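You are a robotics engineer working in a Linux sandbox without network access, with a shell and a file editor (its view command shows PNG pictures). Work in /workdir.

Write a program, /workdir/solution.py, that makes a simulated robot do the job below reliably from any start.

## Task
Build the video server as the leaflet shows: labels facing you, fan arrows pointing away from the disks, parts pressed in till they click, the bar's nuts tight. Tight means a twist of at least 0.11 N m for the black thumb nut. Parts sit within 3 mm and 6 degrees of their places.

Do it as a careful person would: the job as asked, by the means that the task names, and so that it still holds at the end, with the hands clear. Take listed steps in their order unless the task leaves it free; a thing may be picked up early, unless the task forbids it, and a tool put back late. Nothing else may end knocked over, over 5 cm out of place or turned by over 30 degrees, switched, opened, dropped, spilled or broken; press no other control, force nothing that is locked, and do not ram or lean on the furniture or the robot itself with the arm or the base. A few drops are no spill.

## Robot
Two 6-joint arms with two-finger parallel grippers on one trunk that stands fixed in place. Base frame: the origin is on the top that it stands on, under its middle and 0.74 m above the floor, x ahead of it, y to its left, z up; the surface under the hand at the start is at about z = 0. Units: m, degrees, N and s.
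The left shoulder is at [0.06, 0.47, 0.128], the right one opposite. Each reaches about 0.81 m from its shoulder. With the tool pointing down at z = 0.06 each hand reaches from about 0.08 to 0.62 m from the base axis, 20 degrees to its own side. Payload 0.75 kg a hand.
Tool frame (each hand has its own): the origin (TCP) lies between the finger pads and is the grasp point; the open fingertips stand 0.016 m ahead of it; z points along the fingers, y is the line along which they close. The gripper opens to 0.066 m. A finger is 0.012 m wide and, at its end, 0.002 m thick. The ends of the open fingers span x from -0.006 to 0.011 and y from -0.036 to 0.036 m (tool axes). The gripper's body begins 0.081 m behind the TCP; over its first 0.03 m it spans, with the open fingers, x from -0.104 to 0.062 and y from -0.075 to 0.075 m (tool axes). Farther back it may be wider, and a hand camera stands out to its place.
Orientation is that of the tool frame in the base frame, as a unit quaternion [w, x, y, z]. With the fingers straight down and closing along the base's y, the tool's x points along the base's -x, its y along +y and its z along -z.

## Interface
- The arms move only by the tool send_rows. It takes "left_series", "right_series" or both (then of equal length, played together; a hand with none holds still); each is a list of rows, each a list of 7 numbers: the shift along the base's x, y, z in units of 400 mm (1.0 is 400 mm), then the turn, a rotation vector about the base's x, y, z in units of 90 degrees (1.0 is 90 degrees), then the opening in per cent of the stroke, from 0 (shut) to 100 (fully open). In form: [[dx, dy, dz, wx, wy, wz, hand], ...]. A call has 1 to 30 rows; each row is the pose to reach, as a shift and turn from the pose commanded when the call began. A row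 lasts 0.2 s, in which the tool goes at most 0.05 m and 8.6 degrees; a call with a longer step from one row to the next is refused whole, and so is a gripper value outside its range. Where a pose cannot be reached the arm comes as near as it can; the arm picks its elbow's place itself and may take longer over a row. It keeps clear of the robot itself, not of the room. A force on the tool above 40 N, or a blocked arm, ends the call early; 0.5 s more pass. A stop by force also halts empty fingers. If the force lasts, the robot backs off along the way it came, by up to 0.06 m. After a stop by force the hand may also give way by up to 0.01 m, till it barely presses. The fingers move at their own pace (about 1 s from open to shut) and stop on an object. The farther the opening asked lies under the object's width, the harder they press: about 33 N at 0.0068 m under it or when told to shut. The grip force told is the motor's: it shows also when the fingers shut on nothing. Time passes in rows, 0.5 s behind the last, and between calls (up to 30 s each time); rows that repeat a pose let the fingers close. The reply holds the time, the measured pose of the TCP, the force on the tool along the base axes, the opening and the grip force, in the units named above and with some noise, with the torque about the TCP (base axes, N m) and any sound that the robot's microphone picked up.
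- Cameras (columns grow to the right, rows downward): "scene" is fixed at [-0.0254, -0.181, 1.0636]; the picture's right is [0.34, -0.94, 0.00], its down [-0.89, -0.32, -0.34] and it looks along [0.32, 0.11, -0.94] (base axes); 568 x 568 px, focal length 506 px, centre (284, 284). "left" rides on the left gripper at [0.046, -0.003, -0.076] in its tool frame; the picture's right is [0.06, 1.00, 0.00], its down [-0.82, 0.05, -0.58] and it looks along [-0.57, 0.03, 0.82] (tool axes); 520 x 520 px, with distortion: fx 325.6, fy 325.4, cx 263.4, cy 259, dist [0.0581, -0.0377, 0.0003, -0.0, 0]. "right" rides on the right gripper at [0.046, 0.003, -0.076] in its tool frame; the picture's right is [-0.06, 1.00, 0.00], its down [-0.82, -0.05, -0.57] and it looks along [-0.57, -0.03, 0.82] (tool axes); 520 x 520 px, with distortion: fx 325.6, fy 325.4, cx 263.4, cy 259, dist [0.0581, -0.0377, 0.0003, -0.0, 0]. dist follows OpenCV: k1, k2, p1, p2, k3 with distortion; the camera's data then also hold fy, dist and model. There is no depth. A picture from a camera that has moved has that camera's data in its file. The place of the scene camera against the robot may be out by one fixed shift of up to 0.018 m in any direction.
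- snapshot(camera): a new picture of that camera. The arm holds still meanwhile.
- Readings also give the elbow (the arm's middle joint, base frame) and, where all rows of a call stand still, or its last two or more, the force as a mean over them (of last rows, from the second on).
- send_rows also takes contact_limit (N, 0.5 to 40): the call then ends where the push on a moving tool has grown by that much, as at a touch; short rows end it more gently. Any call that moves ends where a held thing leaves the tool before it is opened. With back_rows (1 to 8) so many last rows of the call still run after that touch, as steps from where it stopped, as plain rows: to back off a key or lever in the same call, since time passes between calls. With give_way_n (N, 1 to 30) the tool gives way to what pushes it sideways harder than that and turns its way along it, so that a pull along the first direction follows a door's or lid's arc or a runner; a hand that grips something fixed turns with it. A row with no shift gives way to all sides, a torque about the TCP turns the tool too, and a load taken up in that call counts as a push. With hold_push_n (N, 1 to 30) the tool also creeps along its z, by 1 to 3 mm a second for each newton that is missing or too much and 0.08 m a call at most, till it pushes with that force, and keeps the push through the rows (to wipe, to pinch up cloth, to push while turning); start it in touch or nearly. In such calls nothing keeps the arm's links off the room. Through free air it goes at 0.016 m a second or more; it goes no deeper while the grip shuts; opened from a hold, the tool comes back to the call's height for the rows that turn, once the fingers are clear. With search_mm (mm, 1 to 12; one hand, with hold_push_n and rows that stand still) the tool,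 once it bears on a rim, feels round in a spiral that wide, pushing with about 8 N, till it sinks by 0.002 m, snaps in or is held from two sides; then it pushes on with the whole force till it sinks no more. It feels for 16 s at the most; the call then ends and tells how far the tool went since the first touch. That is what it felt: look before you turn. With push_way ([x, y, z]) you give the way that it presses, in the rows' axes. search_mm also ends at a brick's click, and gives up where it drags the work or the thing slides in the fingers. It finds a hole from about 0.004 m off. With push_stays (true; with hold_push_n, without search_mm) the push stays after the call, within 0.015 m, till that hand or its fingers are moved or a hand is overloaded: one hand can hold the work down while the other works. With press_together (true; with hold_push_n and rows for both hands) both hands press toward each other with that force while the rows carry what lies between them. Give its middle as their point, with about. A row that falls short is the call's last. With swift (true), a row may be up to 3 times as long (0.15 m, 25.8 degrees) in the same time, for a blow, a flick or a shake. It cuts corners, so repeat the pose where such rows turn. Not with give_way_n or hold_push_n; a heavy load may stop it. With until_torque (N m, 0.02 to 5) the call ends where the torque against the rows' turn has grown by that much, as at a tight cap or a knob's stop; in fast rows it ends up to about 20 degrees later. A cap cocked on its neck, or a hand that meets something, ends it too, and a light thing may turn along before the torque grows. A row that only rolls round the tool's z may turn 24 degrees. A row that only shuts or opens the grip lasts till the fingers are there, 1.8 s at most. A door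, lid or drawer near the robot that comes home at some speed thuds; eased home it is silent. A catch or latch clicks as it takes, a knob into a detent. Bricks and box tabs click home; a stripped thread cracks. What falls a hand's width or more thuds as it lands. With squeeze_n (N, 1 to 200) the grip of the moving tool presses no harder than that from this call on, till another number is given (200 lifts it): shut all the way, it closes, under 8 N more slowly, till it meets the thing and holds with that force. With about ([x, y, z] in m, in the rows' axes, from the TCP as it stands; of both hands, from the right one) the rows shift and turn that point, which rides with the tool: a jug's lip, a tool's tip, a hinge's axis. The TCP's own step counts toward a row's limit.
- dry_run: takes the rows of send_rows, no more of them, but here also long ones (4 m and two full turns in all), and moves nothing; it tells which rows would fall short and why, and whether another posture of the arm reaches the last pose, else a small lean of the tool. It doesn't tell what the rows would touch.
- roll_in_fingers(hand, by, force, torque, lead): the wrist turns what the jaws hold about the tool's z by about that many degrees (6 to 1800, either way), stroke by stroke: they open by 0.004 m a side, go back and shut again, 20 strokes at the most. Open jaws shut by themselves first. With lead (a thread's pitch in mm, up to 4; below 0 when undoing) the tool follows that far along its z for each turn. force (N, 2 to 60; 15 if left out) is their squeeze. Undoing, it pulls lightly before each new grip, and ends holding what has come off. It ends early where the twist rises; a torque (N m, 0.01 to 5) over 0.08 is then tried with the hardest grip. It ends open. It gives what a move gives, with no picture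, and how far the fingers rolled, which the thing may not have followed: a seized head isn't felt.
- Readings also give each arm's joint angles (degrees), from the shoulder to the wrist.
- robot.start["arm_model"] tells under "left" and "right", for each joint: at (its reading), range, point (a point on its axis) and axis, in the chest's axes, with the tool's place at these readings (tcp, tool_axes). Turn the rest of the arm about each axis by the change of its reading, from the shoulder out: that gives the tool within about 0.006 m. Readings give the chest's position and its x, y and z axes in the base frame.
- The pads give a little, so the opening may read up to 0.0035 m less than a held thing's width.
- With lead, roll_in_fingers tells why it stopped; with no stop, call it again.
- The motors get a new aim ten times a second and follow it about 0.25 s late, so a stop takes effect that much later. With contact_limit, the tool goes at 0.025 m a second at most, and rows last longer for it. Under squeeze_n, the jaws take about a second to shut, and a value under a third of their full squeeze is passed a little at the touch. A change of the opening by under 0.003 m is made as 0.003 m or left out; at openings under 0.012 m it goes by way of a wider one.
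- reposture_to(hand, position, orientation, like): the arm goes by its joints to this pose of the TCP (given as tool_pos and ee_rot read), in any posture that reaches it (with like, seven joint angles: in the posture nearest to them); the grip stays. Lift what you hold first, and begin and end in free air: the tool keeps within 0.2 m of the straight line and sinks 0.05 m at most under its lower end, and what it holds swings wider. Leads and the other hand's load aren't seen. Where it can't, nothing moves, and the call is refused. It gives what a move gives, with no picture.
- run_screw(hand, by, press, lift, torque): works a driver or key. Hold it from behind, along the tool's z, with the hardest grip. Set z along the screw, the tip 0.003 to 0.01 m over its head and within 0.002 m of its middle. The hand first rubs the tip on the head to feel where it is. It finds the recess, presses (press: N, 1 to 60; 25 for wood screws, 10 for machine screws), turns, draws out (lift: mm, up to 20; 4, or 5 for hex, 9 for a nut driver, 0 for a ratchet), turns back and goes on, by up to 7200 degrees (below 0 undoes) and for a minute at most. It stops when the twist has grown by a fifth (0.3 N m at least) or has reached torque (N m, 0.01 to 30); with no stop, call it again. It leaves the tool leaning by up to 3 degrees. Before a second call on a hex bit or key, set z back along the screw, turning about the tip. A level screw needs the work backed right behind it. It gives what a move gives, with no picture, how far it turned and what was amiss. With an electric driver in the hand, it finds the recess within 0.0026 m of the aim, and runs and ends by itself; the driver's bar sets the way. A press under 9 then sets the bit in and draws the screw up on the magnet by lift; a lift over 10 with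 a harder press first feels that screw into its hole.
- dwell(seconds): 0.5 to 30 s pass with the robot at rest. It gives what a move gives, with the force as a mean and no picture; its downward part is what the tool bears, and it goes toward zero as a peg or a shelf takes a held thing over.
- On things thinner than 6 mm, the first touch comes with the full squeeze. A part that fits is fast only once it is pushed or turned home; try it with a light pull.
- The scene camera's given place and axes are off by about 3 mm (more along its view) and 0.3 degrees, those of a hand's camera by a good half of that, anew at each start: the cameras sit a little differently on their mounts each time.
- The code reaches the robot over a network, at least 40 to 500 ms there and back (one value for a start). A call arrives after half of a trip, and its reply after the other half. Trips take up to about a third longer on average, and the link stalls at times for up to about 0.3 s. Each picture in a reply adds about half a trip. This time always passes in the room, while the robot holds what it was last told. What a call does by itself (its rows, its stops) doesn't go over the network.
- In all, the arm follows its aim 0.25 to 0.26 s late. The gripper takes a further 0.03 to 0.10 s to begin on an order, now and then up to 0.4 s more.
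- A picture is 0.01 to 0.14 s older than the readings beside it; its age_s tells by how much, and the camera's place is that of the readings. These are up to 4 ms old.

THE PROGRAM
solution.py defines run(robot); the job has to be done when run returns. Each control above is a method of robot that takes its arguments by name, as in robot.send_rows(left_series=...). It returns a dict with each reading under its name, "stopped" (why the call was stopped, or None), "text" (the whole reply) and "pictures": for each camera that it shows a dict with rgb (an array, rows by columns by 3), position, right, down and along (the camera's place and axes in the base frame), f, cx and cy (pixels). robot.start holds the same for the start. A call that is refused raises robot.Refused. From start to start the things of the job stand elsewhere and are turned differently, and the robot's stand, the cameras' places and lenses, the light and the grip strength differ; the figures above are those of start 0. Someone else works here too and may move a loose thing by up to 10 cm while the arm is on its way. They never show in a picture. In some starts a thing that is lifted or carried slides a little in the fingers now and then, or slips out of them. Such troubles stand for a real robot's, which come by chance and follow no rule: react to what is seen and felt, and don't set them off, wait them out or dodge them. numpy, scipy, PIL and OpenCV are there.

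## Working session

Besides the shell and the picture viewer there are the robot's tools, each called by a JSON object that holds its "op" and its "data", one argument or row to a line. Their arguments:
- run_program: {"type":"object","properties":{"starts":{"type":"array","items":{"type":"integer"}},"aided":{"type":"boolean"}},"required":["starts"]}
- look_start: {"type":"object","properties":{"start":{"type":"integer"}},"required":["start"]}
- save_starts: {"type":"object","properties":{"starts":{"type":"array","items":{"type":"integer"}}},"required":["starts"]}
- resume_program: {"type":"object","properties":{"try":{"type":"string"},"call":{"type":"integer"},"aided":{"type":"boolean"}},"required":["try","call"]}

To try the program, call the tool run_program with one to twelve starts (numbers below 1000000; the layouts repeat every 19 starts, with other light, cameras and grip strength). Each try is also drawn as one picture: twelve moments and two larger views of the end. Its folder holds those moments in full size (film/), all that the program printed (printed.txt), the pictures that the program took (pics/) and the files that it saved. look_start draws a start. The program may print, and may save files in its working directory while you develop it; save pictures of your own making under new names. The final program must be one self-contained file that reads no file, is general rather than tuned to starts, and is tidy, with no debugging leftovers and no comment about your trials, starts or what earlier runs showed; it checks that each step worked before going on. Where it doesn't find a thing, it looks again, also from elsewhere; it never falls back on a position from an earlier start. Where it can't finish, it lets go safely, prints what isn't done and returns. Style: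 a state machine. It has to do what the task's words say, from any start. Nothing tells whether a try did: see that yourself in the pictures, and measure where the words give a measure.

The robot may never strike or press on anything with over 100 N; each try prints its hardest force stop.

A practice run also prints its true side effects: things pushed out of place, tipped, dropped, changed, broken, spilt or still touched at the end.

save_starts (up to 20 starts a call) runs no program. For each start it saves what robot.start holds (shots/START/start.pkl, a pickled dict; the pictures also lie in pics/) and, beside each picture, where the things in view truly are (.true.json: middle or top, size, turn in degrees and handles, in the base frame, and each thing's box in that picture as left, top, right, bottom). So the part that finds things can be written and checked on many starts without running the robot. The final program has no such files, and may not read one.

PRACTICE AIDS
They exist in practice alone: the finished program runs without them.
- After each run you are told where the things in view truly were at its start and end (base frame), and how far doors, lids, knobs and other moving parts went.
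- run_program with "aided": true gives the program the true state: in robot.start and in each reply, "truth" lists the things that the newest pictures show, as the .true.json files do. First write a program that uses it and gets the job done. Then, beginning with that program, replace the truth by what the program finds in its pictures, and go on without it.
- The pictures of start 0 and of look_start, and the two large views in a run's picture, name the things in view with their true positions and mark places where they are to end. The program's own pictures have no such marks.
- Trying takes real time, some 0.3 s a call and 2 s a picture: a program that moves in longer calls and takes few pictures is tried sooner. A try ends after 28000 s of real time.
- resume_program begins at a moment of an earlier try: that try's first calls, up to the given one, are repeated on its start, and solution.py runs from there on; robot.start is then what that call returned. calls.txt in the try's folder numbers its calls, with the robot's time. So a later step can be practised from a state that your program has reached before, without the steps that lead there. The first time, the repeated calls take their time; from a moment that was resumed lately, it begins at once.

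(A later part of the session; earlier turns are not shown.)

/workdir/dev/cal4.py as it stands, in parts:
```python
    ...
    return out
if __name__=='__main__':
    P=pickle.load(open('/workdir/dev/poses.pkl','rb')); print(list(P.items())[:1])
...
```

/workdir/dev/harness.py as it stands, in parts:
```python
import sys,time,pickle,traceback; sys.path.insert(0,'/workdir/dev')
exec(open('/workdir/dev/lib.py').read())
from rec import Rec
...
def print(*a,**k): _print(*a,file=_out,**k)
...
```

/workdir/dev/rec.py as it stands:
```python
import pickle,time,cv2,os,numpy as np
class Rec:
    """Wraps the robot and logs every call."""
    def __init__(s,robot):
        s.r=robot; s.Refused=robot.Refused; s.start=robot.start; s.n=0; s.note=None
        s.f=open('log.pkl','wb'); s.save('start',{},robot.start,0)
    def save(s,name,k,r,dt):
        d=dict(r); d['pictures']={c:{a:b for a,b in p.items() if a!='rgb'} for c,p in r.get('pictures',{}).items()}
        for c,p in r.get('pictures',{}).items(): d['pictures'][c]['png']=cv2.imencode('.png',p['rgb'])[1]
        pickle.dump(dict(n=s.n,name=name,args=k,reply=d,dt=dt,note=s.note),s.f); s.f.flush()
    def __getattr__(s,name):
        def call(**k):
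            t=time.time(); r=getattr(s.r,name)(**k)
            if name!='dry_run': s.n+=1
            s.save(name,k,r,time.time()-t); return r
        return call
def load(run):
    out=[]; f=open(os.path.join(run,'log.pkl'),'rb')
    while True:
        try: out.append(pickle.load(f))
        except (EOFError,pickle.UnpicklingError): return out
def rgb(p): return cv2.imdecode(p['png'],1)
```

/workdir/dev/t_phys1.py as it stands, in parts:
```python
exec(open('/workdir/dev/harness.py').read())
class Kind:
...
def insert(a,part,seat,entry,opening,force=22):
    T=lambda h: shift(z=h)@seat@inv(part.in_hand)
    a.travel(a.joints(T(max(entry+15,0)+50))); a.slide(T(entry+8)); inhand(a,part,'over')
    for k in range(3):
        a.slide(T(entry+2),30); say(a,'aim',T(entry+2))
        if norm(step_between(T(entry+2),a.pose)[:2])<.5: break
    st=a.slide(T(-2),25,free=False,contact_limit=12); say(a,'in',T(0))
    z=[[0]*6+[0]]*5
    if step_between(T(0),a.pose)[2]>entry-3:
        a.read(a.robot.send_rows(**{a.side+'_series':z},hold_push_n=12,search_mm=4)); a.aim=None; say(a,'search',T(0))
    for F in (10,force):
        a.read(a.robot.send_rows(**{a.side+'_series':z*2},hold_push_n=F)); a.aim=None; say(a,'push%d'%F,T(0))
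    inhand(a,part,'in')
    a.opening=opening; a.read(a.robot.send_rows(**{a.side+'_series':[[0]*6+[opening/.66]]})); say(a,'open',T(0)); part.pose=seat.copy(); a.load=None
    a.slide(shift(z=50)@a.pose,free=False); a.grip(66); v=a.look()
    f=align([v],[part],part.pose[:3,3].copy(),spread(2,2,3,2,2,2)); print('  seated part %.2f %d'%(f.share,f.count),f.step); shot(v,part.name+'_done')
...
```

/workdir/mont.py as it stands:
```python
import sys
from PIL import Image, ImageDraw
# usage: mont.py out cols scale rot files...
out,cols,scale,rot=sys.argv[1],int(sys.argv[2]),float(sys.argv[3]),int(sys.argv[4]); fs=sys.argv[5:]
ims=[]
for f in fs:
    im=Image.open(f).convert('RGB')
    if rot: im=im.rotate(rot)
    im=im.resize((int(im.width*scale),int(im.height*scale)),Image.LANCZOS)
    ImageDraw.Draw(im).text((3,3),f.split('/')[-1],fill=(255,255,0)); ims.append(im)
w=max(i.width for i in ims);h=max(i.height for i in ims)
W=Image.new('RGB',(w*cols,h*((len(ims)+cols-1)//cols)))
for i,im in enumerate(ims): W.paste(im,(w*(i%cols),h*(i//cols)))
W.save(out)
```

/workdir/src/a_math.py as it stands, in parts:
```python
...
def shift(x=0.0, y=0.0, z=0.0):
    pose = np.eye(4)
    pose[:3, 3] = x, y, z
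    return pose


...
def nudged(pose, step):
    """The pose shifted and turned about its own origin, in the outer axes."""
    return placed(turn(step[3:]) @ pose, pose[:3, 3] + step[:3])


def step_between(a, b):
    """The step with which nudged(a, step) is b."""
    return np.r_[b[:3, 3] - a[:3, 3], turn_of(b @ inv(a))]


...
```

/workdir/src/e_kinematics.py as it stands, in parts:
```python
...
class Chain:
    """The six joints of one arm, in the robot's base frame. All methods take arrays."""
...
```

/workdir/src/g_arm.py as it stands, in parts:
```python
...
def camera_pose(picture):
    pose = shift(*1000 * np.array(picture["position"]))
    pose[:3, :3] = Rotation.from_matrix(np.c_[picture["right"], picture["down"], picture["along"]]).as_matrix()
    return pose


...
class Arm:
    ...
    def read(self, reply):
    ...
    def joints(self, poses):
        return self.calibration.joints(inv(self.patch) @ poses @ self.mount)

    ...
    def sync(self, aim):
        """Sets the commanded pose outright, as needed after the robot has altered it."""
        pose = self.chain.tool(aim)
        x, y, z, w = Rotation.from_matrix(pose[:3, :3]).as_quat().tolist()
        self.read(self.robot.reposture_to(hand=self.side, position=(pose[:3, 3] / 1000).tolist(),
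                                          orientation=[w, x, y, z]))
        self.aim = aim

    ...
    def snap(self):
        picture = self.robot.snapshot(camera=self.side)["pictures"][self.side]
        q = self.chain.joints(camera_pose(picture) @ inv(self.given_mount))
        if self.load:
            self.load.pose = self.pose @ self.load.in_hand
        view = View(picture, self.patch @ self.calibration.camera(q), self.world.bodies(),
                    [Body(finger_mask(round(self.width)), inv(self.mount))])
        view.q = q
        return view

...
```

{"op": "run_program", "data": {
  "starts": [0,12]
}}

```text
start 0: the program ran to its end; ended at 334 s after 210 calls; force stops 0; side effects: none; picture: runs/008_start0/film.png
truly, at the start (base frame, m): disk clamp bar middle [0.295, 0.185, 0.02], turned -90.0 degrees; heat sink middle [0.415, -0.225, 0.022], turned -90.0 degrees; red disk drive middle [0.28, 0.285, 0.046], turned -90.0 degrees; yellow disk drive middle [0.37, 0.285, 0.046], turned -90.0 degrees; green disk drive middle [0.235, 0.285, 0.046], turned -90.0 degrees; blue disk drive middle [0.325, 0.285, 0.046], turned -90.0 degrees; black thumb nut middle [0.439, -0.023, 0.014], turned -28.0 degrees; case fan middle [0.213, -0.406, 0.019], turned -90.0 degrees; push pin middle [0.484, -0.299, 0.007], turned 161.0 degrees; black thumb nut middle [0.559, 0.246, 0.006], turned -2.0 degrees; case fan middle [0.559, -0.351, 0.013], turned 64.0 degrees; push pin middle [0.431, -0.145, 0.015], turned -70.0 degrees; memory module middle [0.23, -0.325, 0.023], turned -90.0 degrees; memory module middle [0.272, -0.325, 0.023], turned -90.0 degrees; camera power card middle [0.317, -0.33, 0.034], turned -90.0 degrees; power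 module middle [0.44, -0.479, 0.013], turned -112.0 degrees
truly, at the end (base frame, m): disk clamp bar middle [0.285, 0.063, 0.097], turned -90.0 degrees; heat sink middle [0.221, -0.11, 0.034], turned -90.0 degrees; red disk drive middle [0.231, 0.064, 0.057], turned -90.0 degrees; yellow disk drive middle [0.267, 0.064, 0.057], turned -90.0 degrees; green disk drive middle [0.303, 0.064, 0.057], turned -90.0 degrees; blue disk drive middle [0.339, 0.064, 0.057], turned -90.0 degrees; black thumb nut middle [0.439, -0.023, 0.014], turned -28.0 degrees; case fan middle [0.213, -0.407, 0.019], turned -90.0 degrees; push pin middle [0.484, -0.299, 0.007], turned 161.0 degrees; black thumb nut middle [0.559, 0.246, 0.006], turned -2.0 degrees; case fan middle [0.559, -0.351, 0.013], turned 64.0 degrees; push pin middle [0.431, -0.145, 0.015], turned -70.0 degrees; memory module middle [0.27, -0.111, 0.04], turned -91.0 degrees; memory module middle [0.3, -0.108, 0.041], turned -91.0 degrees; camera power card middle [0.356, -0.102, 0.031], turned -91.0 degrees; power module middle [0.44, -0.479, 0.013], turned -112.0 degrees

start 12: the program ran to its end; ended at 330 s after 214 calls; force stops 0; side effects: none; picture: runs/008_start12/film.png
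truly, at the start (base frame, m): disk clamp bar middle [0.345, 0.185, 0.02], turned -90.0 degrees; heat sink middle [0.465, -0.225, 0.022], turned -90.0 degrees; red disk drive middle [0.33, 0.285, 0.046], turned -90.0 degrees; yellow disk drive middle [0.42, 0.285, 0.046], turned -90.0 degrees; green disk drive middle [0.285, 0.285, 0.046], turned -90.0 degrees; blue disk drive middle [0.375, 0.285, 0.046], turned -90.0 degrees; black thumb nut middle [0.459, 0.294, 0.014], turned 65.0 degrees; case fan middle [0.604, -0.352, 0.013], turned 122.0 degrees; black thumb nut middle [0.134, 0.185, 0.006], turned -161.0 degrees; case fan middle [0.32, -0.482, 0.013], turned 37.0 degrees; memory module middle [0.28, -0.325, 0.023], turned -90.0 degrees; memory module middle [0.322, -0.325, 0.023], turned -90.0 degrees; camera power card middle [0.367, -0.33, 0.034], turned -90.0 degrees; power module middle [0.417, -0.33, 0.031], turned -90.0 degrees; video server chassis middle [0.335, -0.017, 0.058], turned -90.0 degrees; video server kit board middle [0.355, -0.02, 0.017], turned -90.0 degrees
truly, at the end (base frame, m): disk clamp bar middle [0.336, 0.063, 0.097], turned -90.0 degrees; heat sink middle [0.27, -0.11, 0.036], turned -92.0 degrees; red disk drive middle [0.282, 0.064, 0.057], turned -90.0 degrees; yellow disk drive middle [0.317, 0.064, 0.056], turned -90.0 degrees; green disk drive middle [0.353, 0.064, 0.056], turned -90.0 degrees; blue disk drive middle [0.389, 0.064, 0.056], turned -90.0 degrees; black thumb nut middle [0.459, 0.294, 0.014], turned 65.0 degrees; case fan middle [0.604, -0.352, 0.013], turned 122.0 degrees; push pin middle [0.502, -0.425, 0.007], turned 172.0 degrees; black thumb nut middle [0.134, 0.185, 0.006], turned -161.0 degrees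; case fan middle [0.32, -0.482, 0.013], turned 37.0 degrees; push pin middle [0.396, -0.474, 0.007], turned 72.0 degrees; memory module middle [0.322, -0.108, 0.041], turned -91.0 degrees; memory module middle [0.347, -0.109, 0.041], turned -90.0 degrees; camera power card middle [0.377, -0.108, 0.055], turned -91.0 degrees; power module middle [0.417, -0.33, 0.031], turned -90.0 degrees
```

```bash
cd /workdir; grep -v "^   grip" runs/008_start0/out.txt | sed 's/  */ /g' | cut -c1-260 | head -90
```

```text
right fingers 0.5837946650142154 [-0.52 0.73 -0.97 0.06 0.02 -0.3 ]
left fingers 0.5996274691521276 [-0.97 -1.51 -0.85 -0.07 -0.01 0.15]
sink kit 0.76 562 [-0.66 3.68 0.35 -0.16 -0.03 0.02] part 0.35 679 [ 0.35 -0.08 -0.06 0.15 0.15 -0.16] [ 130.35 -205.08 21.94]
 down t=36.8 [ 0.57 0.03 -1.24 -0.14 0.43 0.12] F [3. 0.6 4.5] w 52.1 g 0 []
 shut t=38.6 [-0.23 0.64 -2.54 -0.13 0.42 0.05] F [0.7 1.3 5.2] w 39.1 g 33 []
 in hand [ 0.6 -0.32 -2.53 0.42 -0.14 0.05]
 lift t=41.1 [ 0.52 1.68 -3.4 0.1 0.11 -0.08] F [ 0.4 0.3 -7.7] w 39.1 g 33 []
 inhand lift kit 0.81 459 [ 0.24 0.28 0.48 -0.11 0.06 0.02] part 0.36 662 [-0.11 -0.26 -1.33 -1.88 0.58 0.06] sd [0.11 0.04 0.17 0.25 0.27 0.11]
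 inhand over kit 0.67 595 [-1.49 1.65 0.44 0.18 -0.42 0.03] part 0.28 685 [ 0.35 -1. 0.36 -2.84 -1.13 -0.12] sd [0.11 0.05 0.18 0.24 0.28 0.11]
 aim t=48.2 [ 0.8 -0.54 0.49 -0.22 0.13 -0.39] F [1.3 2.7 4. ] w 39.1 g 33 []
 aim t=49.1 [ 0.47 -0.34 -1.33 0.02 -0.09 0.76] F [2.7 6.6 1. ] w 39.1 g 33 []
 aim t=50.1 [-0.9 1.68 1.47 0.03 -0.12 0.09] F [ 0.1 -2. -7.6] w 39.1 g 33 []
 in t=52.0 [-0.36 0.07 -1.18 -0.04 0.01 -0.09] F [1.3 1.6 7.7] w 39.1 g 33 []
 push10 t=54.7 [-0.28 0.36 -1.19 0.12 0.01 -0. ] F [ 0.3 0.6 12.5] w 39.1 g 33 []
 push22 t=57.5 [ 0.07 0.56 -1.72 0.53 -0.22 0.09] F [-2.1 -4.4 25.1] w 39.1 g 33 []
 inhand in kit 0.61 512 [-0.68 -0.13 0.16 0.04 -0.16 -0. ] part 0.35 672 [ 0.8 -1.05 0.62 -4.23 -2.17 0.24] sd [0.13 0.04 0.17 0.21 0.31 0.09]
 open t=59.3 [-3.18 1.04 -6.06 0.29 0.1 -0.62] F [-2.1 -1.6 18.2] w 51.2 g 0 []
 seated part 0.39 698 [-0.4 0.82 -1.11 -0.21 0.65 -0.09]
mem0 kit 0.83 594 [ 0.29 0.38 1.13 0.01 0.02 -0.05] part 0.49 332 [ 3.17 -4.71 0.05 -0.04 -0.55 0.06] [ -51.83 -309.71 23.05]
 down t=70.3 [-0.87 -1.94 -1.11 -0.05 0.07 0.21] F [0.2 0.9 5.3] w 12.0 g 0 []
 shut t=71.5 [-2.24 -1.84 -2. -0.21 0.39 0.21] F [-0.6 0.4 4.5] w 2.3 g 33 []
 in hand [-1.9 -2.39 -1.98 0.39 -0.2 0.21]
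 lift t=74.0 [ 0.84 1.44 1.6 0.42 -0.54 -0.18] F [ 1.8 0.2 -6.3] w 2.3 g 33 []
 inhand lift kit 0.81 130 [ 0.14 -0.05 -0.09 0.08 -0.02 -0.05] part 0.87 206 [-4.34 0. 2.39 -0.48 -2.3 0.26] sd [0.45 0.06 0.83 0.21 1.32 0.09]
 inhand over kit 0.52 320 [ 0.26 -0.11 -0.02 0. 0.02 0.02] part 0.52 159 [-0.45 0. 0.16 -0.13 -3.74 -0.12] sd [0.66 0.13 4.4 0.38 1.6 0.12]
 aim t=80.1 [ 0.14 -0.26 -0.36 -0.33 -0.16 0.1 ] F [1.1 2.1 4.4] w 2.3 g 33 []
 in t=82.0 [ 0.35 -2.9 6.21 -0.4 -0.03 0.34] F [-3.7 -5.5 -1.8] w 2.3 g 33 ["stopped in row 5 (right hand): the force on the tool changed by as much as was asked; the commanded pose now lies on the row's line, as far along as t"]
 push10 t=84.8 [ 0.84 -2.88 5.81 -0.39 -0.2 0.02] F [-2.1 -5.4 15.1] w 2.5 g 33 []
 push22 t=87.5 [ 1.07 -2.28 4.45 0.1 -0.35 0.04] F [-2.1 -6.1 24.3] w 2.5 g 33 []
 inhand in kit 0.46 252 [ 0.21 0.05 -0.16 -0. -0.01 0.01] part 0.50 148 [-0.99 -0.07 -1.36 -0.32 2.08 0.67] sd [0.8 0.12 1.84 0.48 2.85 0.22]
 open t=89.3 [ 0.36 -0.55 -5.61 -0.29 -0.08 0.25] F [1.4 1.6 4.5] w 12.6 g 0 []
 seated part 0.58 244 [ 1.19 -1.63 2.32 -0.62 0.54 -1.06]
mem1 kit 0.84 595 [-0.06 0.07 0.26 -0.03 0.01 -0.03] part 0.40 338 [ 3.41 -4.49 0.15 -0.86 -0.21 0.82] [ -9.59 -309.49 23.15]
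 down t=100.5 [-0.3 0.14 1.23 -0.29 -0.24 -0.14] F [2.1 0.7 4.8] w 12.4 g 0 []
 shut t=101.7 [-2.47 -0.09 0.04 -0.37 0.34 0.18] F [-3.9 -1.9 6.9] w 2.3 g 33 []
 in hand [-0.13 -2.54 0.06 0.34 -0.36 0.19]
 lift t=104.4 [-0.09 2.23 1.61 0.17 -0.29 -0.25] F [ 0.4 0.4 -7.4] w 2.3 g 33 []
 inhand lift kit 0.77 148 [-0.25 -0.05 0.19 0.02 0.03 -0.05] part 0.90 195 [-4.78 0.4 2.21 0.51 -2.85 0.26] sd [0.28 0.04 0.71 0.21 1.12 0.08]
 inhand over kit 0.36 282 [ 0.14 -0.19 -0.12 0.03 0.01 -0. ] part 0.65 162 [-2.49 0.43 0.83 0.29 -2.66 0.05] sd [0.3 0.05 1.28 0.27 1.14 0.09]
 aim t=110.4 [ 1.41 -1.23 -1.38 -0.26 0.26 -0.03] F [1.6 1.3 4.4] w 2.3 g 33 []
 aim t=111.3 [ 0.22 -0.31 -2.28 -0.25 0.09 -0.02] F [ 5. 8.8 -1.7] w 2.3 g 33 []
 in t=113.1 [-0.21 -1.58 12.41 -0.25 0.11 0.17] F [-1.5 -2.7 -2.5] w 2.3 g 33 ["stopped in row 3 (right hand): the force on the tool changed by as much as was asked; the commanded pose now lies on the row's line, as far along as t"]
 push10 t=115.9 [ 0.59 -0.76 10.12 -0.41 0.11 0.17] F [-1.1 -3.7 11. ] w 2.3 g 33 []
 push22 t=118.7 [ 0.74 -1.25 6.78 -0.16 0.05 0.36] F [-3.9 -8.6 24.4] w 2.5 g 33 []
 inhand in kit 0.36 295 [ 0.17 0.08 -0.12 0.02 0.01 0.01] part 0.78 158 [-1.42 0.35 -1.06 -0.5 -2.78 -0.27] sd [0.35 0.08 2.2 0.41 1.15 0.1 ]
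 open t=120.4 [ 0.98 0.76 -3.77 -0.07 0.3 0. ] F [1. 1.5 4.8] w 12.6 g 0 []
 seated part 0.78 225 [ 1.04 2.06 2.12 -0.32 0.94 0.03]
card kit 0.78 579 [-0.07 0.06 0.39 -0.06 0.01 0.01] part 0.50 380 [ 0.12 -0.82 0.69 -0.43 -0.04 -0.27] [ 32.12 -310.82 34.69]
 down t=131.5 [ 0.35 0.08 -1.39 0.04 0.06 0.13] F [2. 1.6 5.1] w 13.7 g 0 []
 shut t=132.7 [ 0.28 -0.12 -2.47 -0.12 0.22 0.38] F [-2.1 -2.3 0.5] w 0.0 g 33 []
 in hand [-0.14 0.22 -2.46 0.22 -0.12 0.38]
 lift t=135.3 [ 1.07 0.99 0.77 0.11 -0.32 0.01] F [ 0.7 0. -7. ] w 0.0 g 33 []
 inhand lift kit 0.87 198 [-0.02 0.1 0.47 -0.01 0.02 -0. ] part 0.51 215 [-1.89 0.46 -1.15 1.25 4.27 0.33] sd [0.13 0.05 0.56 0.13 0.35 0.08]
 inhand over kit 0.38 313 [-0.1 -0.15 -0.1 -0.02 0.03 0.01] part 0.72 202 [-0.28 0.55 0.67 0.43 -0.9 -0.12] sd [0.12 0.04 0.36 0.13 0.41 0.06]
 aim t=141.4 [-0.6 -0.42 -0.69 -0.06 0.06 -0.07] F [3.3 5.7 2.5] w 0.0 g 32 []
 aim t=142.4 [ 0.09 0.56 0.7 0.1 -0.1 0.25] F [-6.7 -7.7 -0.9] w 0.0 g 33 []
 aim t=143.3 [ 0.76 1.56 0.46 0.34 -0.18 0.09] F [2. 2.4 3. ] w 0.0 g 33 []
 in t=145.3 [ 1.86 0.34 12.29 0.85 -0.64 0.07] F [-5.7 -6.6 -1.9] w 0.0 g 32 ["stopped in row 5 (right hand): the force on the tool changed by as much as was asked; the commanded pose now lies on the row's line, as far along as t"]
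 push10 t=148.0 [ 2.81 1.85 11.94 1.25 -1.03 0.33] F [-2.4 -1.4 13.9] w 0.2 g 33 []
 push22 t=150.8 [ 3.37 1.85 11.99 1.66 -1.26 0.42] F [-4.6 -5.6 24.7] w 0.4 g 33 []
 inhand in kit 0.38 296 [ 0.02 0.08 -0.07 0.01 0.02 0. ] part 0.62 205 [ 0.13 -0.16 -1.9 -2.63 -2. -0.22] sd [0.13 0.04 0.38 0.16 0.38 0.07]
 open t=152.6 [ 3.68 2.4 -0.75 1.24 -1.01 -0.08] F [1.9 1.6 4.3] w 14.5 g 0 []
 seated part 0.23 274 [ 1.41 -1.98 0.1 0.16 -1.81 -0.49]
red kit 0.64 626 [-1.84 0.39 -0.8 0.03 -0.46 0.07] part 0.53 136 [-0.7 -0.27 -0.05 0. -0.08 0.14] [ -5.7 304.73 46.25]
 down t=168.7 [ 0.2 1.47 -0.29 0.22 -0.09 -0.46] F [0.3 0.2 4.3] w 23.1 g 0 []
 shut t=169.9 [-0.2 1.25 -1.4 0.3 -0.01 -0.46] F [-3.4 2.2 3.2] w 14.5 g 33 []
 in hand [-1.42 0.17 -1.39 0.01 -0.3 -0.46]
 lift t=172.4 [-0.42 0.43 -2.34 0.34 0.33 -0.12] F [ 1.5 -1. -9.6] w 14.5 g 33 []
 inhand lift kit 0.61 361 [-0.09 0.04 0.04 -0.04 0.01 0.06] part 0.80 108 [-0.41 1.77 -1.03 1.02 -0.54 0.29] sd [0.39 0.12 0.33 1.42 0.31 0.06]
 inhand over kit 0.67 355 [-1.66 -0.13 -0.27 0.09 -0.17 0.08] part 0.89 106 [ 0.38 1.21 -0.57 0.59 0.48 0.16] sd [0.38 0.12 0.27 1.41 0.29 0.06]
 aim t=179.3 [ 1.07 0.15 0.23 -0.21 -0.07 0.11] F [ 0.5 -0.8 3. ] w 14.5 g 33 []
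 aim t=180.3 [ 0.3 0.95 -0.41 0.36 0.16 0.12] F [-4.7 11. -5.4] w 14.5 g 33 []
 aim t=181.3 [-0.42 0.43 -0.58 0.27 -0.08 -0.05] F [ 3.2 -6.6 -0.8] w 14.5 g 34 []
 in t=183.9 [-0.95 0.03 1.06 -0. -0.11 0.25] F [ 0.4 -0.6 8.5] w 14.5 g 33 []
 push10 t=186.7 [-1.06 -0.26 0.77 -0.16 -0.1 0.25] F [-0.2 0.8 11.3] w 14.5 g 33 []
 push22 t=189.4 [-1. -0.28 0.61 -0.82 -0.4 0.22] F [-2. 3.6 23.6] w 14.5 g 33 []
 inhand in kit 0.70 268 [-0.23 -0.23 0.05 0.16 -0.15 0.06] part 0.96 106 [ 0.32 1.46 -1.09 0.66 1.4 0.15] sd [0.37 0.12 0.27 1.42 0.28 0.06]
 open t=192.0 [-1.44 0.13 1.09 -0.96 -0.28 0.2 ] F [-2.8 4.3 -1.2] w 22.5 g 0 []
 seated part 0.91 132 [ 0.27 1.23 3.51 0.61 -0.03 0.01]
yellow kit 0.50 606 [-0.19 -0.38 -0.24 -0.03 0.09 -0.01] part 0.48 134 [-0.18 -0.42 0.09 -0.1 -0.09 0.03] [ 84.82 304.58 46.39]
 down t=203.8 [-0.01 0.37 2.73 -0.45 -0.4 -0.01] F [ 0.4 -1.4 4.8] w 23.3 g 0 []
 shut t=204.9 [-0.11 0.28 1.62 -0.53 -0.32 -0.01] F [-1. 0. 5.2] w 14.5 g 33 []
 in hand [ 0.01 -0.06 1.58 0.32 0.53 -0.01]
 lift t=207.6 [-0.49 0.97 -1.78 0.25 0.44 0.03] F [ 1.9 -0.9 -9.3] w 14.5 g 34 []
 inhand lift kit 0.36 312 [ 0.03 -0.13 0.07 -0.04 0.03 0.02] part 0.72 105 [-0.05 1.76 -1.02 1.33 -0.19 -0.01] sd [0.41 0.15 0.36 1.38 0.31 0.06]
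 inhand over kit 0.59 381 [-0.04 0.06 -0.08 0. -0.01 0.02] part 0.92 104 [ 1.23 1.06 -1.73 0.89 0.31 0.04] sd [0.36 0.14 0.27 1.36 0.27 0.06]
 aim t=215.1 [ 0.54 0.05 1.5 -0.22 -0.18 -0.1 ] F [ 0.5 -1.2 3.6] w 14.5 g 33 []
 aim t=216.1 [-0.25 1.14 -1.32 0.27 -0.03 -0.02] F [-3.9 9.5 -3.1] w 14.5 g 33 []
 aim t=217.0 [-0.25 1.35 -1.74 0.35 0.05 -0.02] F [-5.1 9.6 -3.4] w 14.5 g 33 []
 in t=219.4 [-0.52 -0.55 0.69 0.08 0.18 0.13] F [0.3 0.1 6.3] w 14.5 g 33 []
```

```bash
cd /workdir; python - <<'E'
import sys; sys.path.insert(0,'dev')
from rec import load
import collections
for r in ('runs/008_start0','runs/008_start12'):
    L=load(r); keys=collections.Counter(k for c in L for k in c['reply']); print(keys)
    for c in L:
        t=c['reply'].get('text','')
        if c['name']!='start' and any(w in t.lower() for w in ('sound','click','thud','hear','sank','felt','search')): print(c['n'],[l[:200] for l in t.split('\n') if not l.startswith(('left_','right_','chest'))])
E
grep -v "^   grip" runs/008_start0/out.txt | sed 's/  */ /g' | cut -c1-130 | tail -22; cd runs/008_start0; ls *.jpg | tr '\n' ' '; python /workdir/mont.py /workdir/v/a.png 2 0.7 0 o00[16]*.jpg o016*.jpg o021*.jpg
```

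```text
Counter({'stopped': 211, 'text': 211, 'pictures': 211, 'time_s': 160, 'left_tool_pos': 160, 'left_ee_rot': 160, 'left_ft_force': 160, 'left_moment': 160, 'left_width': 160, 'left_finger_force': 160, 'left_joint angles': 160, 'left_elbow': 160, 'right_tool_pos': 160, 'right_ee_rot': 160, 'right_ft_force': 160, 'right_moment': 160, 'right_width': 160, 'right_finger_force': 160, 'right_joint angles': 160, 'right_elbow': 160, 'chest position': 160, 'chest axes': 160, "left joints allow a turn about the tool's z of": 81, "right joints allow a turn about the tool's z of": 67, 'left_mean force': 54, 'right_mean force': 54, 'taken': 51, 'stopped in row 5 (right hand)': 2, 'stopped in row 7 (left hand)': 2, 'arm_model': 1, 'stopped in row 3 (right hand)': 1, 'stopped in row 3 (left hand)': 1})
Counter({'stopped': 215, 'text': 215, 'pictures': 215, 'time_s': 164, 'left_tool_pos': 164, 'left_ee_rot': 164, 'left_ft_force': 164, 'left_moment': 164, 'left_width': 164, 'left_finger_force': 164, 'left_joint angles': 164, 'left_elbow': 164, 'right_tool_pos': 164, 'right_ee_rot': 164, 'right_ft_force': 164, 'right_moment': 164, 'right_width': 164, 'right_finger_force': 164, 'right_joint angles': 164, 'right_elbow': 164, 'chest position': 164, 'chest axes': 164, "left joints allow a turn about the tool's z of": 83, "right joints allow a turn about the tool's z of": 69, 'left_mean force': 56, 'right_mean force': 56, 'taken': 51, 'stopped in row 5 (right hand)': 3, 'heard': 3, 'arm_model': 1, 'stopped in row 3 (right hand)': 1, 'stopped in row 4 (right hand)': 1, 'the right tool went since the first touch': 1, 'stopped in row 2 (left hand)': 1, 'the left tool went since the first touch': 1, 'stopped in row 5 (left hand)': 1, 'stopped in row 8 (left hand)': 1})
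77 ['time_s: 115.6', "right joints allow a turn about the tool's z of: [210.0, -130.0]", 'the right tool went since the first touch: [0.0014, -0.0003, -0.0074]', 'stopped in row 5 (right hand): it sank and bears again, or is held from two sides; the commanded pose is now the measured one']
141 ['time_s: 217.3', "left joints allow a turn about the tool's z of: [140.0, -200.0]", 'the left tool went since the first touch: [-0.0007, -0.0007, -0.0295]', 'stopped in row 5 (left hand): it sank and bears again, or is held from two sides; the commanded pose is now the measured one']
143 ['time_s: 222.8', "left joints allow a turn about the tool's z of: [140.0, -200.0]", 'heard: snap']
165 ['time_s: 256.1', "left joints allow a turn about the tool's z of: [130.0, -210.0]", 'heard: snap']
187 ['time_s: 290.2', "left joints allow a turn about the tool's z of: [130.0, -210.0]", 'heard: snap']
 aim t=283.6 [ 0.4 0.17 -1.21 0.17 0.06 0.08] F [ 6.4 -9.3 0.2] w 14.5 g 32 []
 in t=286.6 [-1.48 -1.08 0.81 0.22 0. -0.02] F [-1.2 0.7 -0.5] w 14.5 g 32 ["stopped in row 7 (left hand): the force on the tool c
 push10 t=289.4 [-1.5 -0.89 0.65 -0.28 -0.31 0.04] F [ 4.3 -5.2 11.5] w 14.5 g 33 []
 push22 t=292.1 [-1.33 -0.89 0.38 -0.93 -0.62 -0.15] F [-1.7 2.1 22.5] w 14.5 g 33 []
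 inhand in kit 0.47 323 [-0.03 0.05 -0.37 -0.07 -0. -0.01] part 0.85 106 [ 0.55 1.46 -1.37 0.69 1.38 -0.24] sd [0.4 0.11 0.31 1.9 
 open t=294.7 [-1.06 -1.15 0.95 -1.1 -0.79 -0.14] F [ 3.8 -4.8 1.9] w 22.5 g 0 []
 seated part 0.94 131 [ 0.32 1.11 4.09 0.84 -0.12 0.08]
bar kit 0.81 207 [-0.02 -0.08 0.09 -0.13 -0.08 0.02] part 0.96 183 [ 0.16 0.48 -0.15 0. -0.12 -0.03] [ 10.16 205.48 19.85]
 down t=307.6 [ 0.05 -1.79 -0.15 -0.18 -0.22 0.1 ] F [ 2.2 -1. 4.4] w 27.7 g 0 []
 shut t=308.7 [ 0.35 -1.54 -0.82 0.04 -0.45 -0.02] F [-0.4 1.3 4.4] w 16.8 g 33 []
 in hand [ 0.45 1.52 -0.85 0.04 0.45 -0.02]
 lift t=311.3 [-0.93 -0.52 -2.49 0.3 0.14 -0.17] F [ 1.4 -1.2 -8.5] w 16.8 g 33 []
 inhand lift kit 0.96 38 [ 0.19 -0.95 0.25 -0.05 -0.08 -0.02] part 0.68 155 [-0.22 -0.19 0.74 0.28 -1.32 -0.03] sd [1.3 0.33 0.4 1
 inhand over kit 0.59 483 [-0.36 0.55 0.49 0.05 0.03 0.01] part 0.67 154 [ 0.35 0.1 -0.06 -0.33 -0.16 -0.2 ] sd [1.51 0.5 0.38 2.7
 aim t=317.7 [ 0.35 -0.93 -2.91 0.31 0.2 0.04] F [ 7.3 -12.5 0.4] w 16.8 g 33 []
 aim t=318.6 [-0.25 0.07 -3.4 0.19 0.09 0.03] F [ 10. -14.8 0.3] w 16.8 g 33 []
 in t=321.1 [-0.05 0.44 0.23 0.07 -0. -0.39] F [-3.6 3.6 -1.3] w 16.8 g 33 ["stopped in row 3 (left hand): the force on the tool c
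 push10 t=323.8 [ 0.34 -0.06 0.15 -0.16 -0.11 -0.39] F [ 1.4 -2.5 14.3] w 16.8 g 34 []
 push22 t=326.6 [ 2.03 -0.8 -6.34 -1.21 -0.77 -0.12] F [ 1.4 0.1 24.2] w 15.5 g 33 []
 inhand in kit 0.47 299 [-0.03 0.18 0.33 0.02 -0.02 0.02] part 0.58 118 [ 4.19 -0.27 -6.44 -0.07 2.45 -0.27] sd [2.28 1.32 0.54 7.
 open t=329.1 [ 0.97 0.44 -5.42 -0.93 -0.39 -0. ] F [-3.4 4.3 -0.7] w 27.5 g 0 []
 seated part 0.78 165 [-0.64 -0.8 1.17 0.29 -0.5 -0.15]
o001_sink_pre.jpg o002_sink_lift.jpg o003_sink_over.jpg o004_sink_in.jpg o005_sink_done.jpg o006_mem0_pre.jpg o007_mem0_lift.jpg o008_mem0_over.jpg o009_mem0_in.jpg o010_mem0_done.jpg o011_mem1_pre.jpg o012_mem1_lift.jpg o013_mem1_over.jpg o014_mem1_in.jpg o015_mem1_done.jpg o016_card_pre.jpg o017_card_lift.jpg o018_card_over.jpg o019_card_in.jpg o020_card_done.jpg o021_red_pre.jpg o022_red_lift.jpg o023_red_over.jpg o024_red_in.jpg o025_red_done.jpg o026_yellow_pre.jpg o027_yellow_lift.jpg o028_yellow_over.jpg o029_yellow_in.jpg o030_yellow_done.jpg o031_green_pre.jpg o032_green_lift.jpg o033_green_over.jpg o034_green_in.jpg o035_green_done.jpg o036_blue_pre.jpg o037_blue_lift.jpg o038_blue_over.jpg o039_blue_in.jpg o040_blue_done.jpg o041_bar_pre.jpg o042_bar_lift.jpg o043_bar_over.jpg o044_bar_in.jpg o045_bar_done.jpg 
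```

View /workdir/v/a.png

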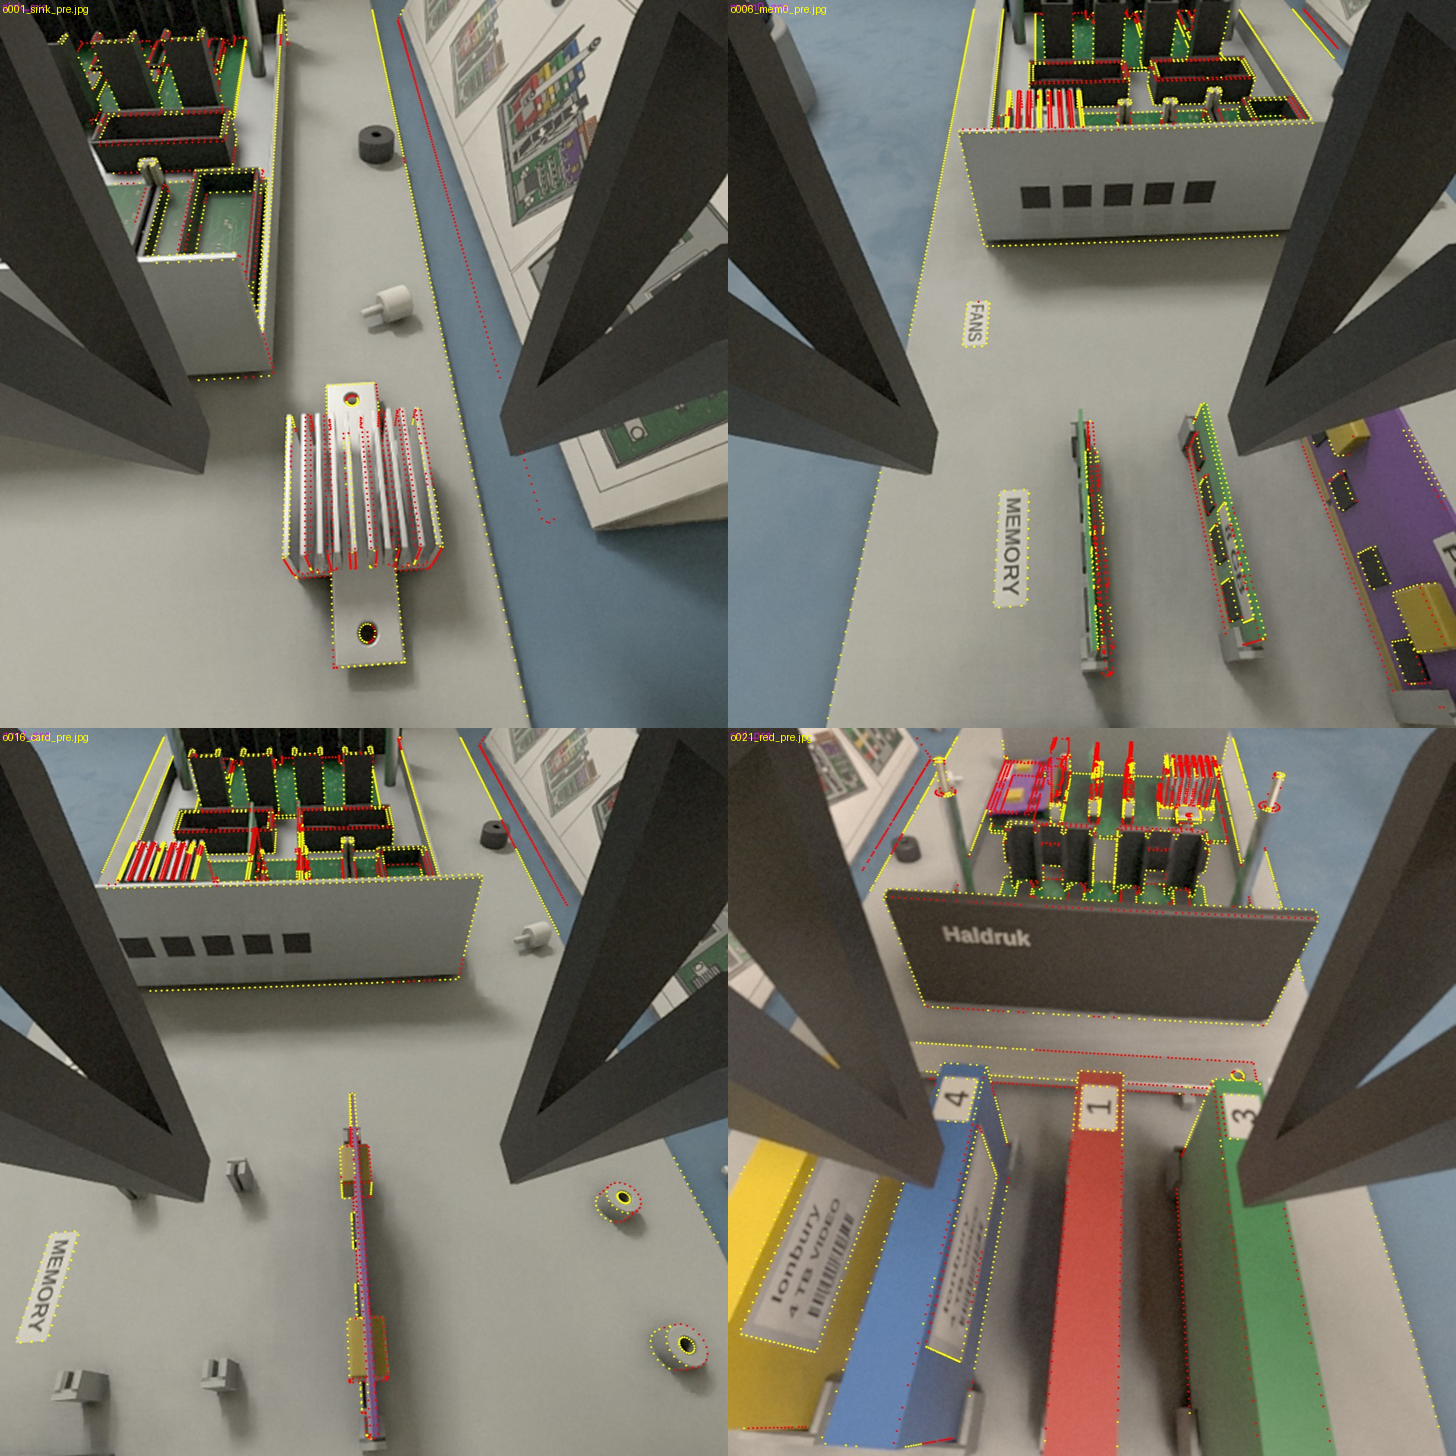

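```bash
cd /workdir; cat > dev/lagdata.py <<'E'
import sys; sys.path.insert(0,'/workdir/dev')
exec(open('/workdir/dev/lib.py').read())
from rec import load
def rpose(r,s):
    w,x,y,z=r[s+'_ee_rot']; T=shift(*1000*np.array(r[s+'_tool_pos'])); T[:3,:3]=Rotation.from_quat([x,y,z,w]).as_matrix(); return T
def calls(run,side):
    """per call: dict(kind, aims (rows), q, snap q, t)"""
    L=load(run); ch=Chain(side); mount=inv(rpose(L[0]['reply'],side))@camera_pose(L[0]['reply']['pictures'][side]); cmd=None; out=[]
    for c in L[1:]:
        k,r=c['args'],c['reply']
        if c['name']=='snapshot':
            if k['camera']==side and out: out[-1].setdefault('snaps',[]).append(ch.joints(camera_pose(r['pictures'][side])@inv(mount)))
            continue
        if c['name']=='reposture_to' and k['hand']==side:
            w,x,y,z=k['orientation']; cmd=shift(*1000*np.array(k['position'])); cmd[:3,:3]=Rotation.from_quat([x,y,z,w]).as_matrix(); aims=[ch.joints(cmd)]; kind='repo'
        elif c['name']=='send_rows' and side+'_series' in k:
            rows=k[side+'_series']; kind='move' if np.abs(np.array(rows)[:,:6]).max()>1e-9 else 'still'
            if cmd is not None: P=[nudged(cmd,np.array(x[:6])*np.repeat([400,90],3)) for x in rows]; aims=ch.joints(np.array(P)); cmd=P[-1]
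            if r['stopped'] or 'hold_push_n' in k: cmd=None
            if cmd is None: aims=None; kind='lost'
        else: continue
        out.append(dict(n=c['n'],kind=kind,aims=aims,q=ch.joints(rpose(r,side)),t=r['time_s'],F=np.array(r[side+'_ft_force']),M=np.array(r[side+'_moment']),w=r[side+'_width']*1e3,args=k,g=r[side+'_finger_force']))
    return out
if __name__=='__main__':
    C=calls(sys.argv[1],sys.argv[2]); p=None; ch=Chain(sys.argv[2])
    f=lambda v:' '.join('%6.2f'%x for x in v)
    for c in C[int(sys.argv[3]):int(sys.argv[4])]:
        if c['aims'] is not None and p is not None: print('%3d %-5s %2d'%(c['n'],c['kind'],len(c['aims'])),'dq',f(c['q']-p),'| lag',f(c['aims'][-1]-c['q']),('| snap '+f(c['snaps'][-1]-c['q'])) if 'snaps' in c else '')
        else: print(c['n'],c['kind'])
        p=c['snaps'][-1] if 'snaps' in c else c['q']
E
python dev/lagdata.py runs/008_start0 left 6 48
```

```text
105 move
107 still  1 dq   0.14  -0.15   0.32   0.01   0.13  -0.16 | lag   0.27  -0.00   0.00  -0.12  -0.71   0.16 
108 move   5 dq   0.23   3.48   6.59  -0.73 -11.09   0.47 | lag   0.47   0.24  -0.04  -0.22  -0.71   0.70 
109 still  1 dq   0.09   0.16   0.07  -0.01  -0.11   0.09 | lag   0.38   0.08  -0.11  -0.21  -0.60   0.61 
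110 move   3 dq   0.02  -2.88  -3.86  -0.02   7.21  -0.14 | lag   0.43  -1.02  -0.99  -0.17  -0.29   0.51 | snap  -0.05   0.30  -0.45  -0.01   0.14  -0.06
112 move  11 dq  27.02  24.73 -45.56   0.28  21.13  27.13 | lag   0.16  -0.15  -1.26  -0.03  -0.54  -0.01 
113 move   5 dq  -0.19   1.19   8.78   0.08 -10.47  -0.75 | lag  -0.10  -0.16  -0.70  -0.30  -0.16  -0.03 | snap  -0.08   0.32  -0.32  -0.03   0.05  -0.09
115 move   1 dq   0.09  -0.26   0.96  -0.31  -1.01   0.63 | lag   0.24  -0.05  -0.73  -0.33  -0.06   0.22 
116 move   1 dq   0.06   0.24  -0.23  -0.01   0.61   0.07 | lag   0.28  -0.25  -1.17  -0.33  -0.15   0.17 
117 move   1 dq   0.19  -0.07   0.14  -0.19  -0.25   0.07 | lag   0.12  -1.06  -0.69  -0.14  -0.40   0.04 
118 move   8 dq   0.03   1.69   3.86   0.07  -5.81   0.38 | lag  -0.18   0.14  -0.53   0.07  -0.71  -0.42 
119 lost
120 lost
122 lost
123 repo   1 dq   0.03   0.09  -0.24  -0.20  -0.02   0.10 | lag   0.04  -0.67  -0.85   0.02  -0.13  -0.04 
124 move   5 dq   0.04  -1.85  -6.27   0.04   8.34  -0.29 | lag   0.00  -1.89  -0.89   0.16   0.22   0.06 
125 still  1 dq   0.03   0.04  -0.13  -0.07   0.23   0.05 | lag  -0.03  -1.93  -0.76   0.23  -0.01   0.01 | snap  -0.18   0.19  -0.31   0.05   0.02  -0.17
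127 move   8 dq -36.13 -13.71  21.20   0.38  -7.43 -35.77 | lag  -0.23  -1.46  -0.08   0.29  -0.21  -0.34 | snap  -0.03   0.16  -0.15   0.06  -0.06  -0.18
129 still  1 dq  -0.04  -0.62   0.69   0.04  -0.34  -0.25 | lag  -0.16  -1.00  -0.61   0.19   0.19   0.09 
130 move   5 dq  -0.12   3.23   5.69   0.53  -8.95   0.04 | lag  -0.01   0.10  -0.38   0.05   0.00   0.25 
131 still  1 dq  -0.04   0.11   0.09   0.13  -0.17  -0.11 | lag   0.03  -0.01  -0.47  -0.08   0.17   0.35 
132 move   3 dq  -0.12  -2.55  -3.61  -0.01   6.67  -0.04 | lag  -0.10  -1.45  -1.13   0.06   0.00   0.23 | snap  -0.06   0.36  -0.50   0.09   0.13   0.03
134 move  14 dq  32.32  14.72 -34.85  -0.84  20.50  32.56 | lag   0.09  -0.53  -0.83  -0.24  -0.58   0.02 
135 move   5 dq   0.02   0.77   9.54  -0.16 -11.32  -0.57 | lag   0.14  -0.38  -0.49  -0.15   0.05   0.34 | snap  -0.08   0.21  -0.31  -0.05   0.12  -0.06
137 move   1 dq   0.09  -0.05   0.73   0.05  -0.70   0.45 | lag   0.13  -0.19  -0.45   0.04  -0.01   0.16 
138 move   1 dq   0.06   0.21   0.23  -0.09   0.07   0.16 | lag   0.07  -0.29  -0.90   0.27   0.19   0.08 
139 move   1 dq  -0.03   0.06  -0.01   0.03   0.06  -0.03 | lag   0.05  -0.35  -1.39   0.25   0.20   0.01 
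140 move   7 dq   0.02   1.89   3.28   0.23  -5.35   0.16 | lag  -0.02  -0.28   0.03   0.07  -0.76  -0.04 
141 lost
142 lost
144 lost
145 repo   1 dq  -0.00   0.10  -0.31  -0.00   0.20   0.00 | lag  -0.03  -0.99  -0.57   0.04  -0.12  -0.06 
146 move   5 dq   0.06  -2.33  -5.82   0.08   8.22   0.27 | lag   0.03  -1.79  -1.05   0.13   0.25  -0.24 
147 still  1 dq  -0.04  -0.12  -0.12   0.12  -0.15  -0.06 | lag   0.07  -1.67  -0.93   0.01   0.41  -0.18 | snap  -0.13   0.37  -0.60  -0.05   0.30  -0.14
149 move   7 dq -16.44 -37.02  45.70  -0.12  -8.19 -16.63 | lag  -0.16  -0.85  -0.50  -0.09   0.37  -0.19 | snap  -0.07   0.19  -0.09   0.00  -0.17   0.01
151 still  1 dq  -0.05  -0.40   0.42  -0.00   0.05  -0.14 | lag  -0.04  -0.64  -0.83  -0.09   0.48  -0.06 
152 move   5 dq   0.13   5.38   5.56  -0.11  -9.79   0.23 | lag   0.20   0.09  -0.09   0.23  -0.11   0.14 
153 still  1 dq   0.11   0.09   0.13   0.01  -0.11   0.10 | lag   0.09  -0.00  -0.22   0.23   0.00   0.04 
154 move   3 dq   0.01  -3.28  -4.21   0.15   7.72   0.14 | lag   0.16  -1.01  -1.03  -0.03   0.19  -0.18 | snap  -0.08   0.30  -0.34  -0.06   0.01  -0.02
156 move  10 dq  12.85  38.86 -64.02  -0.29  25.74  12.39 | lag  -0.06  -0.34  -0.45  -0.01  -0.67  -0.01 
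157 move   5 dq  -0.45   0.41  10.65   0.26 -11.47  -0.11 | lag  -0.12  -0.48  -0.00   0.02  -0.32  -0.11 | snap  -0.11   0.33  -0.54  -0.03   0.18  -0.03
159 move   1 dq   0.18  -0.18   1.19  -0.10  -1.08   0.09 | lag   0.19  -0.55  -0.02  -0.06  -0.35  -0.04 
```

```bash
cd /workdir; cat > /tmp/a.py <<'E'
__name__='x'; exec(open('/workdir/dev/lagdata.py').read())
for run in ('runs/008_start0','runs/008_start12'):
  L=load(run)
  for side in ('left','right'):
    ch=Chain(side); M0=inv(rpose(L[0]['reply'],side))@camera_pose(L[0]['reply']['pictures'][side]); D=[];J=[];K=[]
    for a,b in zip(L[1:],L[2:]):
        if b['name']=='snapshot' and b['args']['camera']==side and a['name']!='snapshot':
            T=rpose(a['reply'],side); C=camera_pose(b['reply']['pictures'][side])@inv(M0)
            D.append(step_between(np.eye(4),inv(T)@C)); K.append(np.abs(np.array(a['args'][side+'_series'])[:,:6]).max()<1e-9)
            q=np.delete(a['reply'][side+'_joint angles'],2); J.append(np.r_[q-ch.joints(T)])
    D=np.array(D);J=np.array(J);K=np.array(K)
    print(run,side,len(D),'\n moving mean',D[~K].mean(0),'sd',D[~K].std(0),'\n still mean',D[K].mean(0),'sd',D[K].std(0),K.sum(),'\n joints-IK',J.mean(0),J.std(0))
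    print(' M0',step_between(np.eye(4),M0))
print(L[5]['reply']['text'])
print({k:v for k,v in L[0]['reply']['pictures']['left'].items() if k!='png'})
E
python /tmp/a.py
```

```text
runs/008_start0 left 28 
 moving mean [-0.54  0.94  0.06 -0.01 -0.03 -0.01] sd [0.47 0.78 0.39 0.07 0.07 0.06] 
 still mean [-0.68  1.21 -0.11 -0.02 -0.04  0.  ] sd [0.37 0.71 0.13 0.03 0.06 0.04] 10 
 joints-IK [-0.    0.02 -0.02 -0.02  0.03 -0.05] [0.04 0.06 0.07 0.07 0.07 0.08]
 M0 [ 46.1   -3.88 -75.49 -28.06 -26.43  83.64]
runs/008_start0 right 23 
 moving mean [-1.24  0.08 -0.05  0.09 -0.04 -0.07] sd [0.57 0.72 0.24 0.13 0.09 0.03] 
 still mean [-1.79  0.47 -0.21  0.03 -0.01 -0.05] sd [0.14 0.13 0.09 0.05 0.03 0.04] 8 
 joints-IK [ 0.01 -0.01 -0.   -0.03  0.02 -0.03] [0.06 0.04 0.05 0.06 0.06 0.07]
 M0 [ 47.64   3.51 -76.38 -26.85 -28.51  90.25]
runs/008_start12 left 28 
 moving mean [ 0.53  0.98 -0.05 -0.03 -0.09  0.  ] sd [0.58 0.84 0.39 0.1  0.07 0.07] 
 still mean [ 0.72  1.31 -0.29 -0.02 -0.1  -0.03] sd [0.54 0.7  0.17 0.03 0.05 0.04] 10 
 joints-IK [-0.01  0.02 -0.03  0.    0.04 -0.03] [0.04 0.05 0.08 0.05 0.07 0.06]
 M0 [ 45.15  -3.03 -75.29 -28.01 -26.41  83.61]
runs/008_start12 right 23 
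 moving mean [-0.12  1.63  0.25 -0.01 -0.05  0.02] sd [0.42 0.99 0.18 0.06 0.07 0.07] 
 still mean [-0.08  1.9   0.2  -0.02 -0.05 -0.02] sd [0.11 0.19 0.14 0.03 0.04 0.07] 8 
 joints-IK [ 0.01  0.01 -0.01 -0.01  0.03 -0.04] [0.04 0.04 0.05 0.05 0.06 0.08]
 M0 [ 47.4    1.86 -76.85 -26.82 -28.5   90.19]
time_s: 9.7
left_tool_pos: [0.2781, 0.4293, 0.2751]
left_ee_rot: [-0.005, 0.086, 0.996, -0.001]
left_ft_force: [6.1, -1.7, 2.3]
left_moment: [-0.08, -0.26, -0.04]
left_width: 0.0659
left_finger_force: 0.1
left_joint angles: [10.4, -24.8, 0.0, 105.3, 0.1, 100.2, 0.5]
left_elbow: [-0.0111, 0.4831, 0.4249]
right_tool_pos: [0.2856, -0.0642, 0.2579]
right_ee_rot: [-0.089, 0.327, 0.924, 0.176]
right_ft_force: [-6.7, -9.1, -4.3]
right_moment: [-0.3, 0.08, 0.04]
right_width: 0.0659
right_finger_force: 0.2
right_joint angles: [54.4, 9.1, 0.0, 75.7, 15.6, 78.6, 92.4]
right_elbow: [0.1221, -0.3839, 0.4148]
right joints allow a turn about the tool's z of: [80.0, -260.0]
chest position: [-0.0, 0.0, 0.128]
chest axes: [[1.0, 0.0, 0.0], [0.0, 1.0, 0.0], [0.0, 0.0, 1.0]]
{'position': array([0.31, 0.22, 0.31]), 'right': array([-0.06,  1.  ,  0.01]), 'down': array([0.82, 0.04, 0.57]), 'along': array([ 0.56,  0.04, -0.82]), 'f': 325.6, 'cx': 263.4, 'cy': 259.0, 'fy': 325.4, 'dist': array([ 0.06, -0.04,  0.  , -0.  ,  0.  ]), 'model': 'radial', 'age_s': 0.042}
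```

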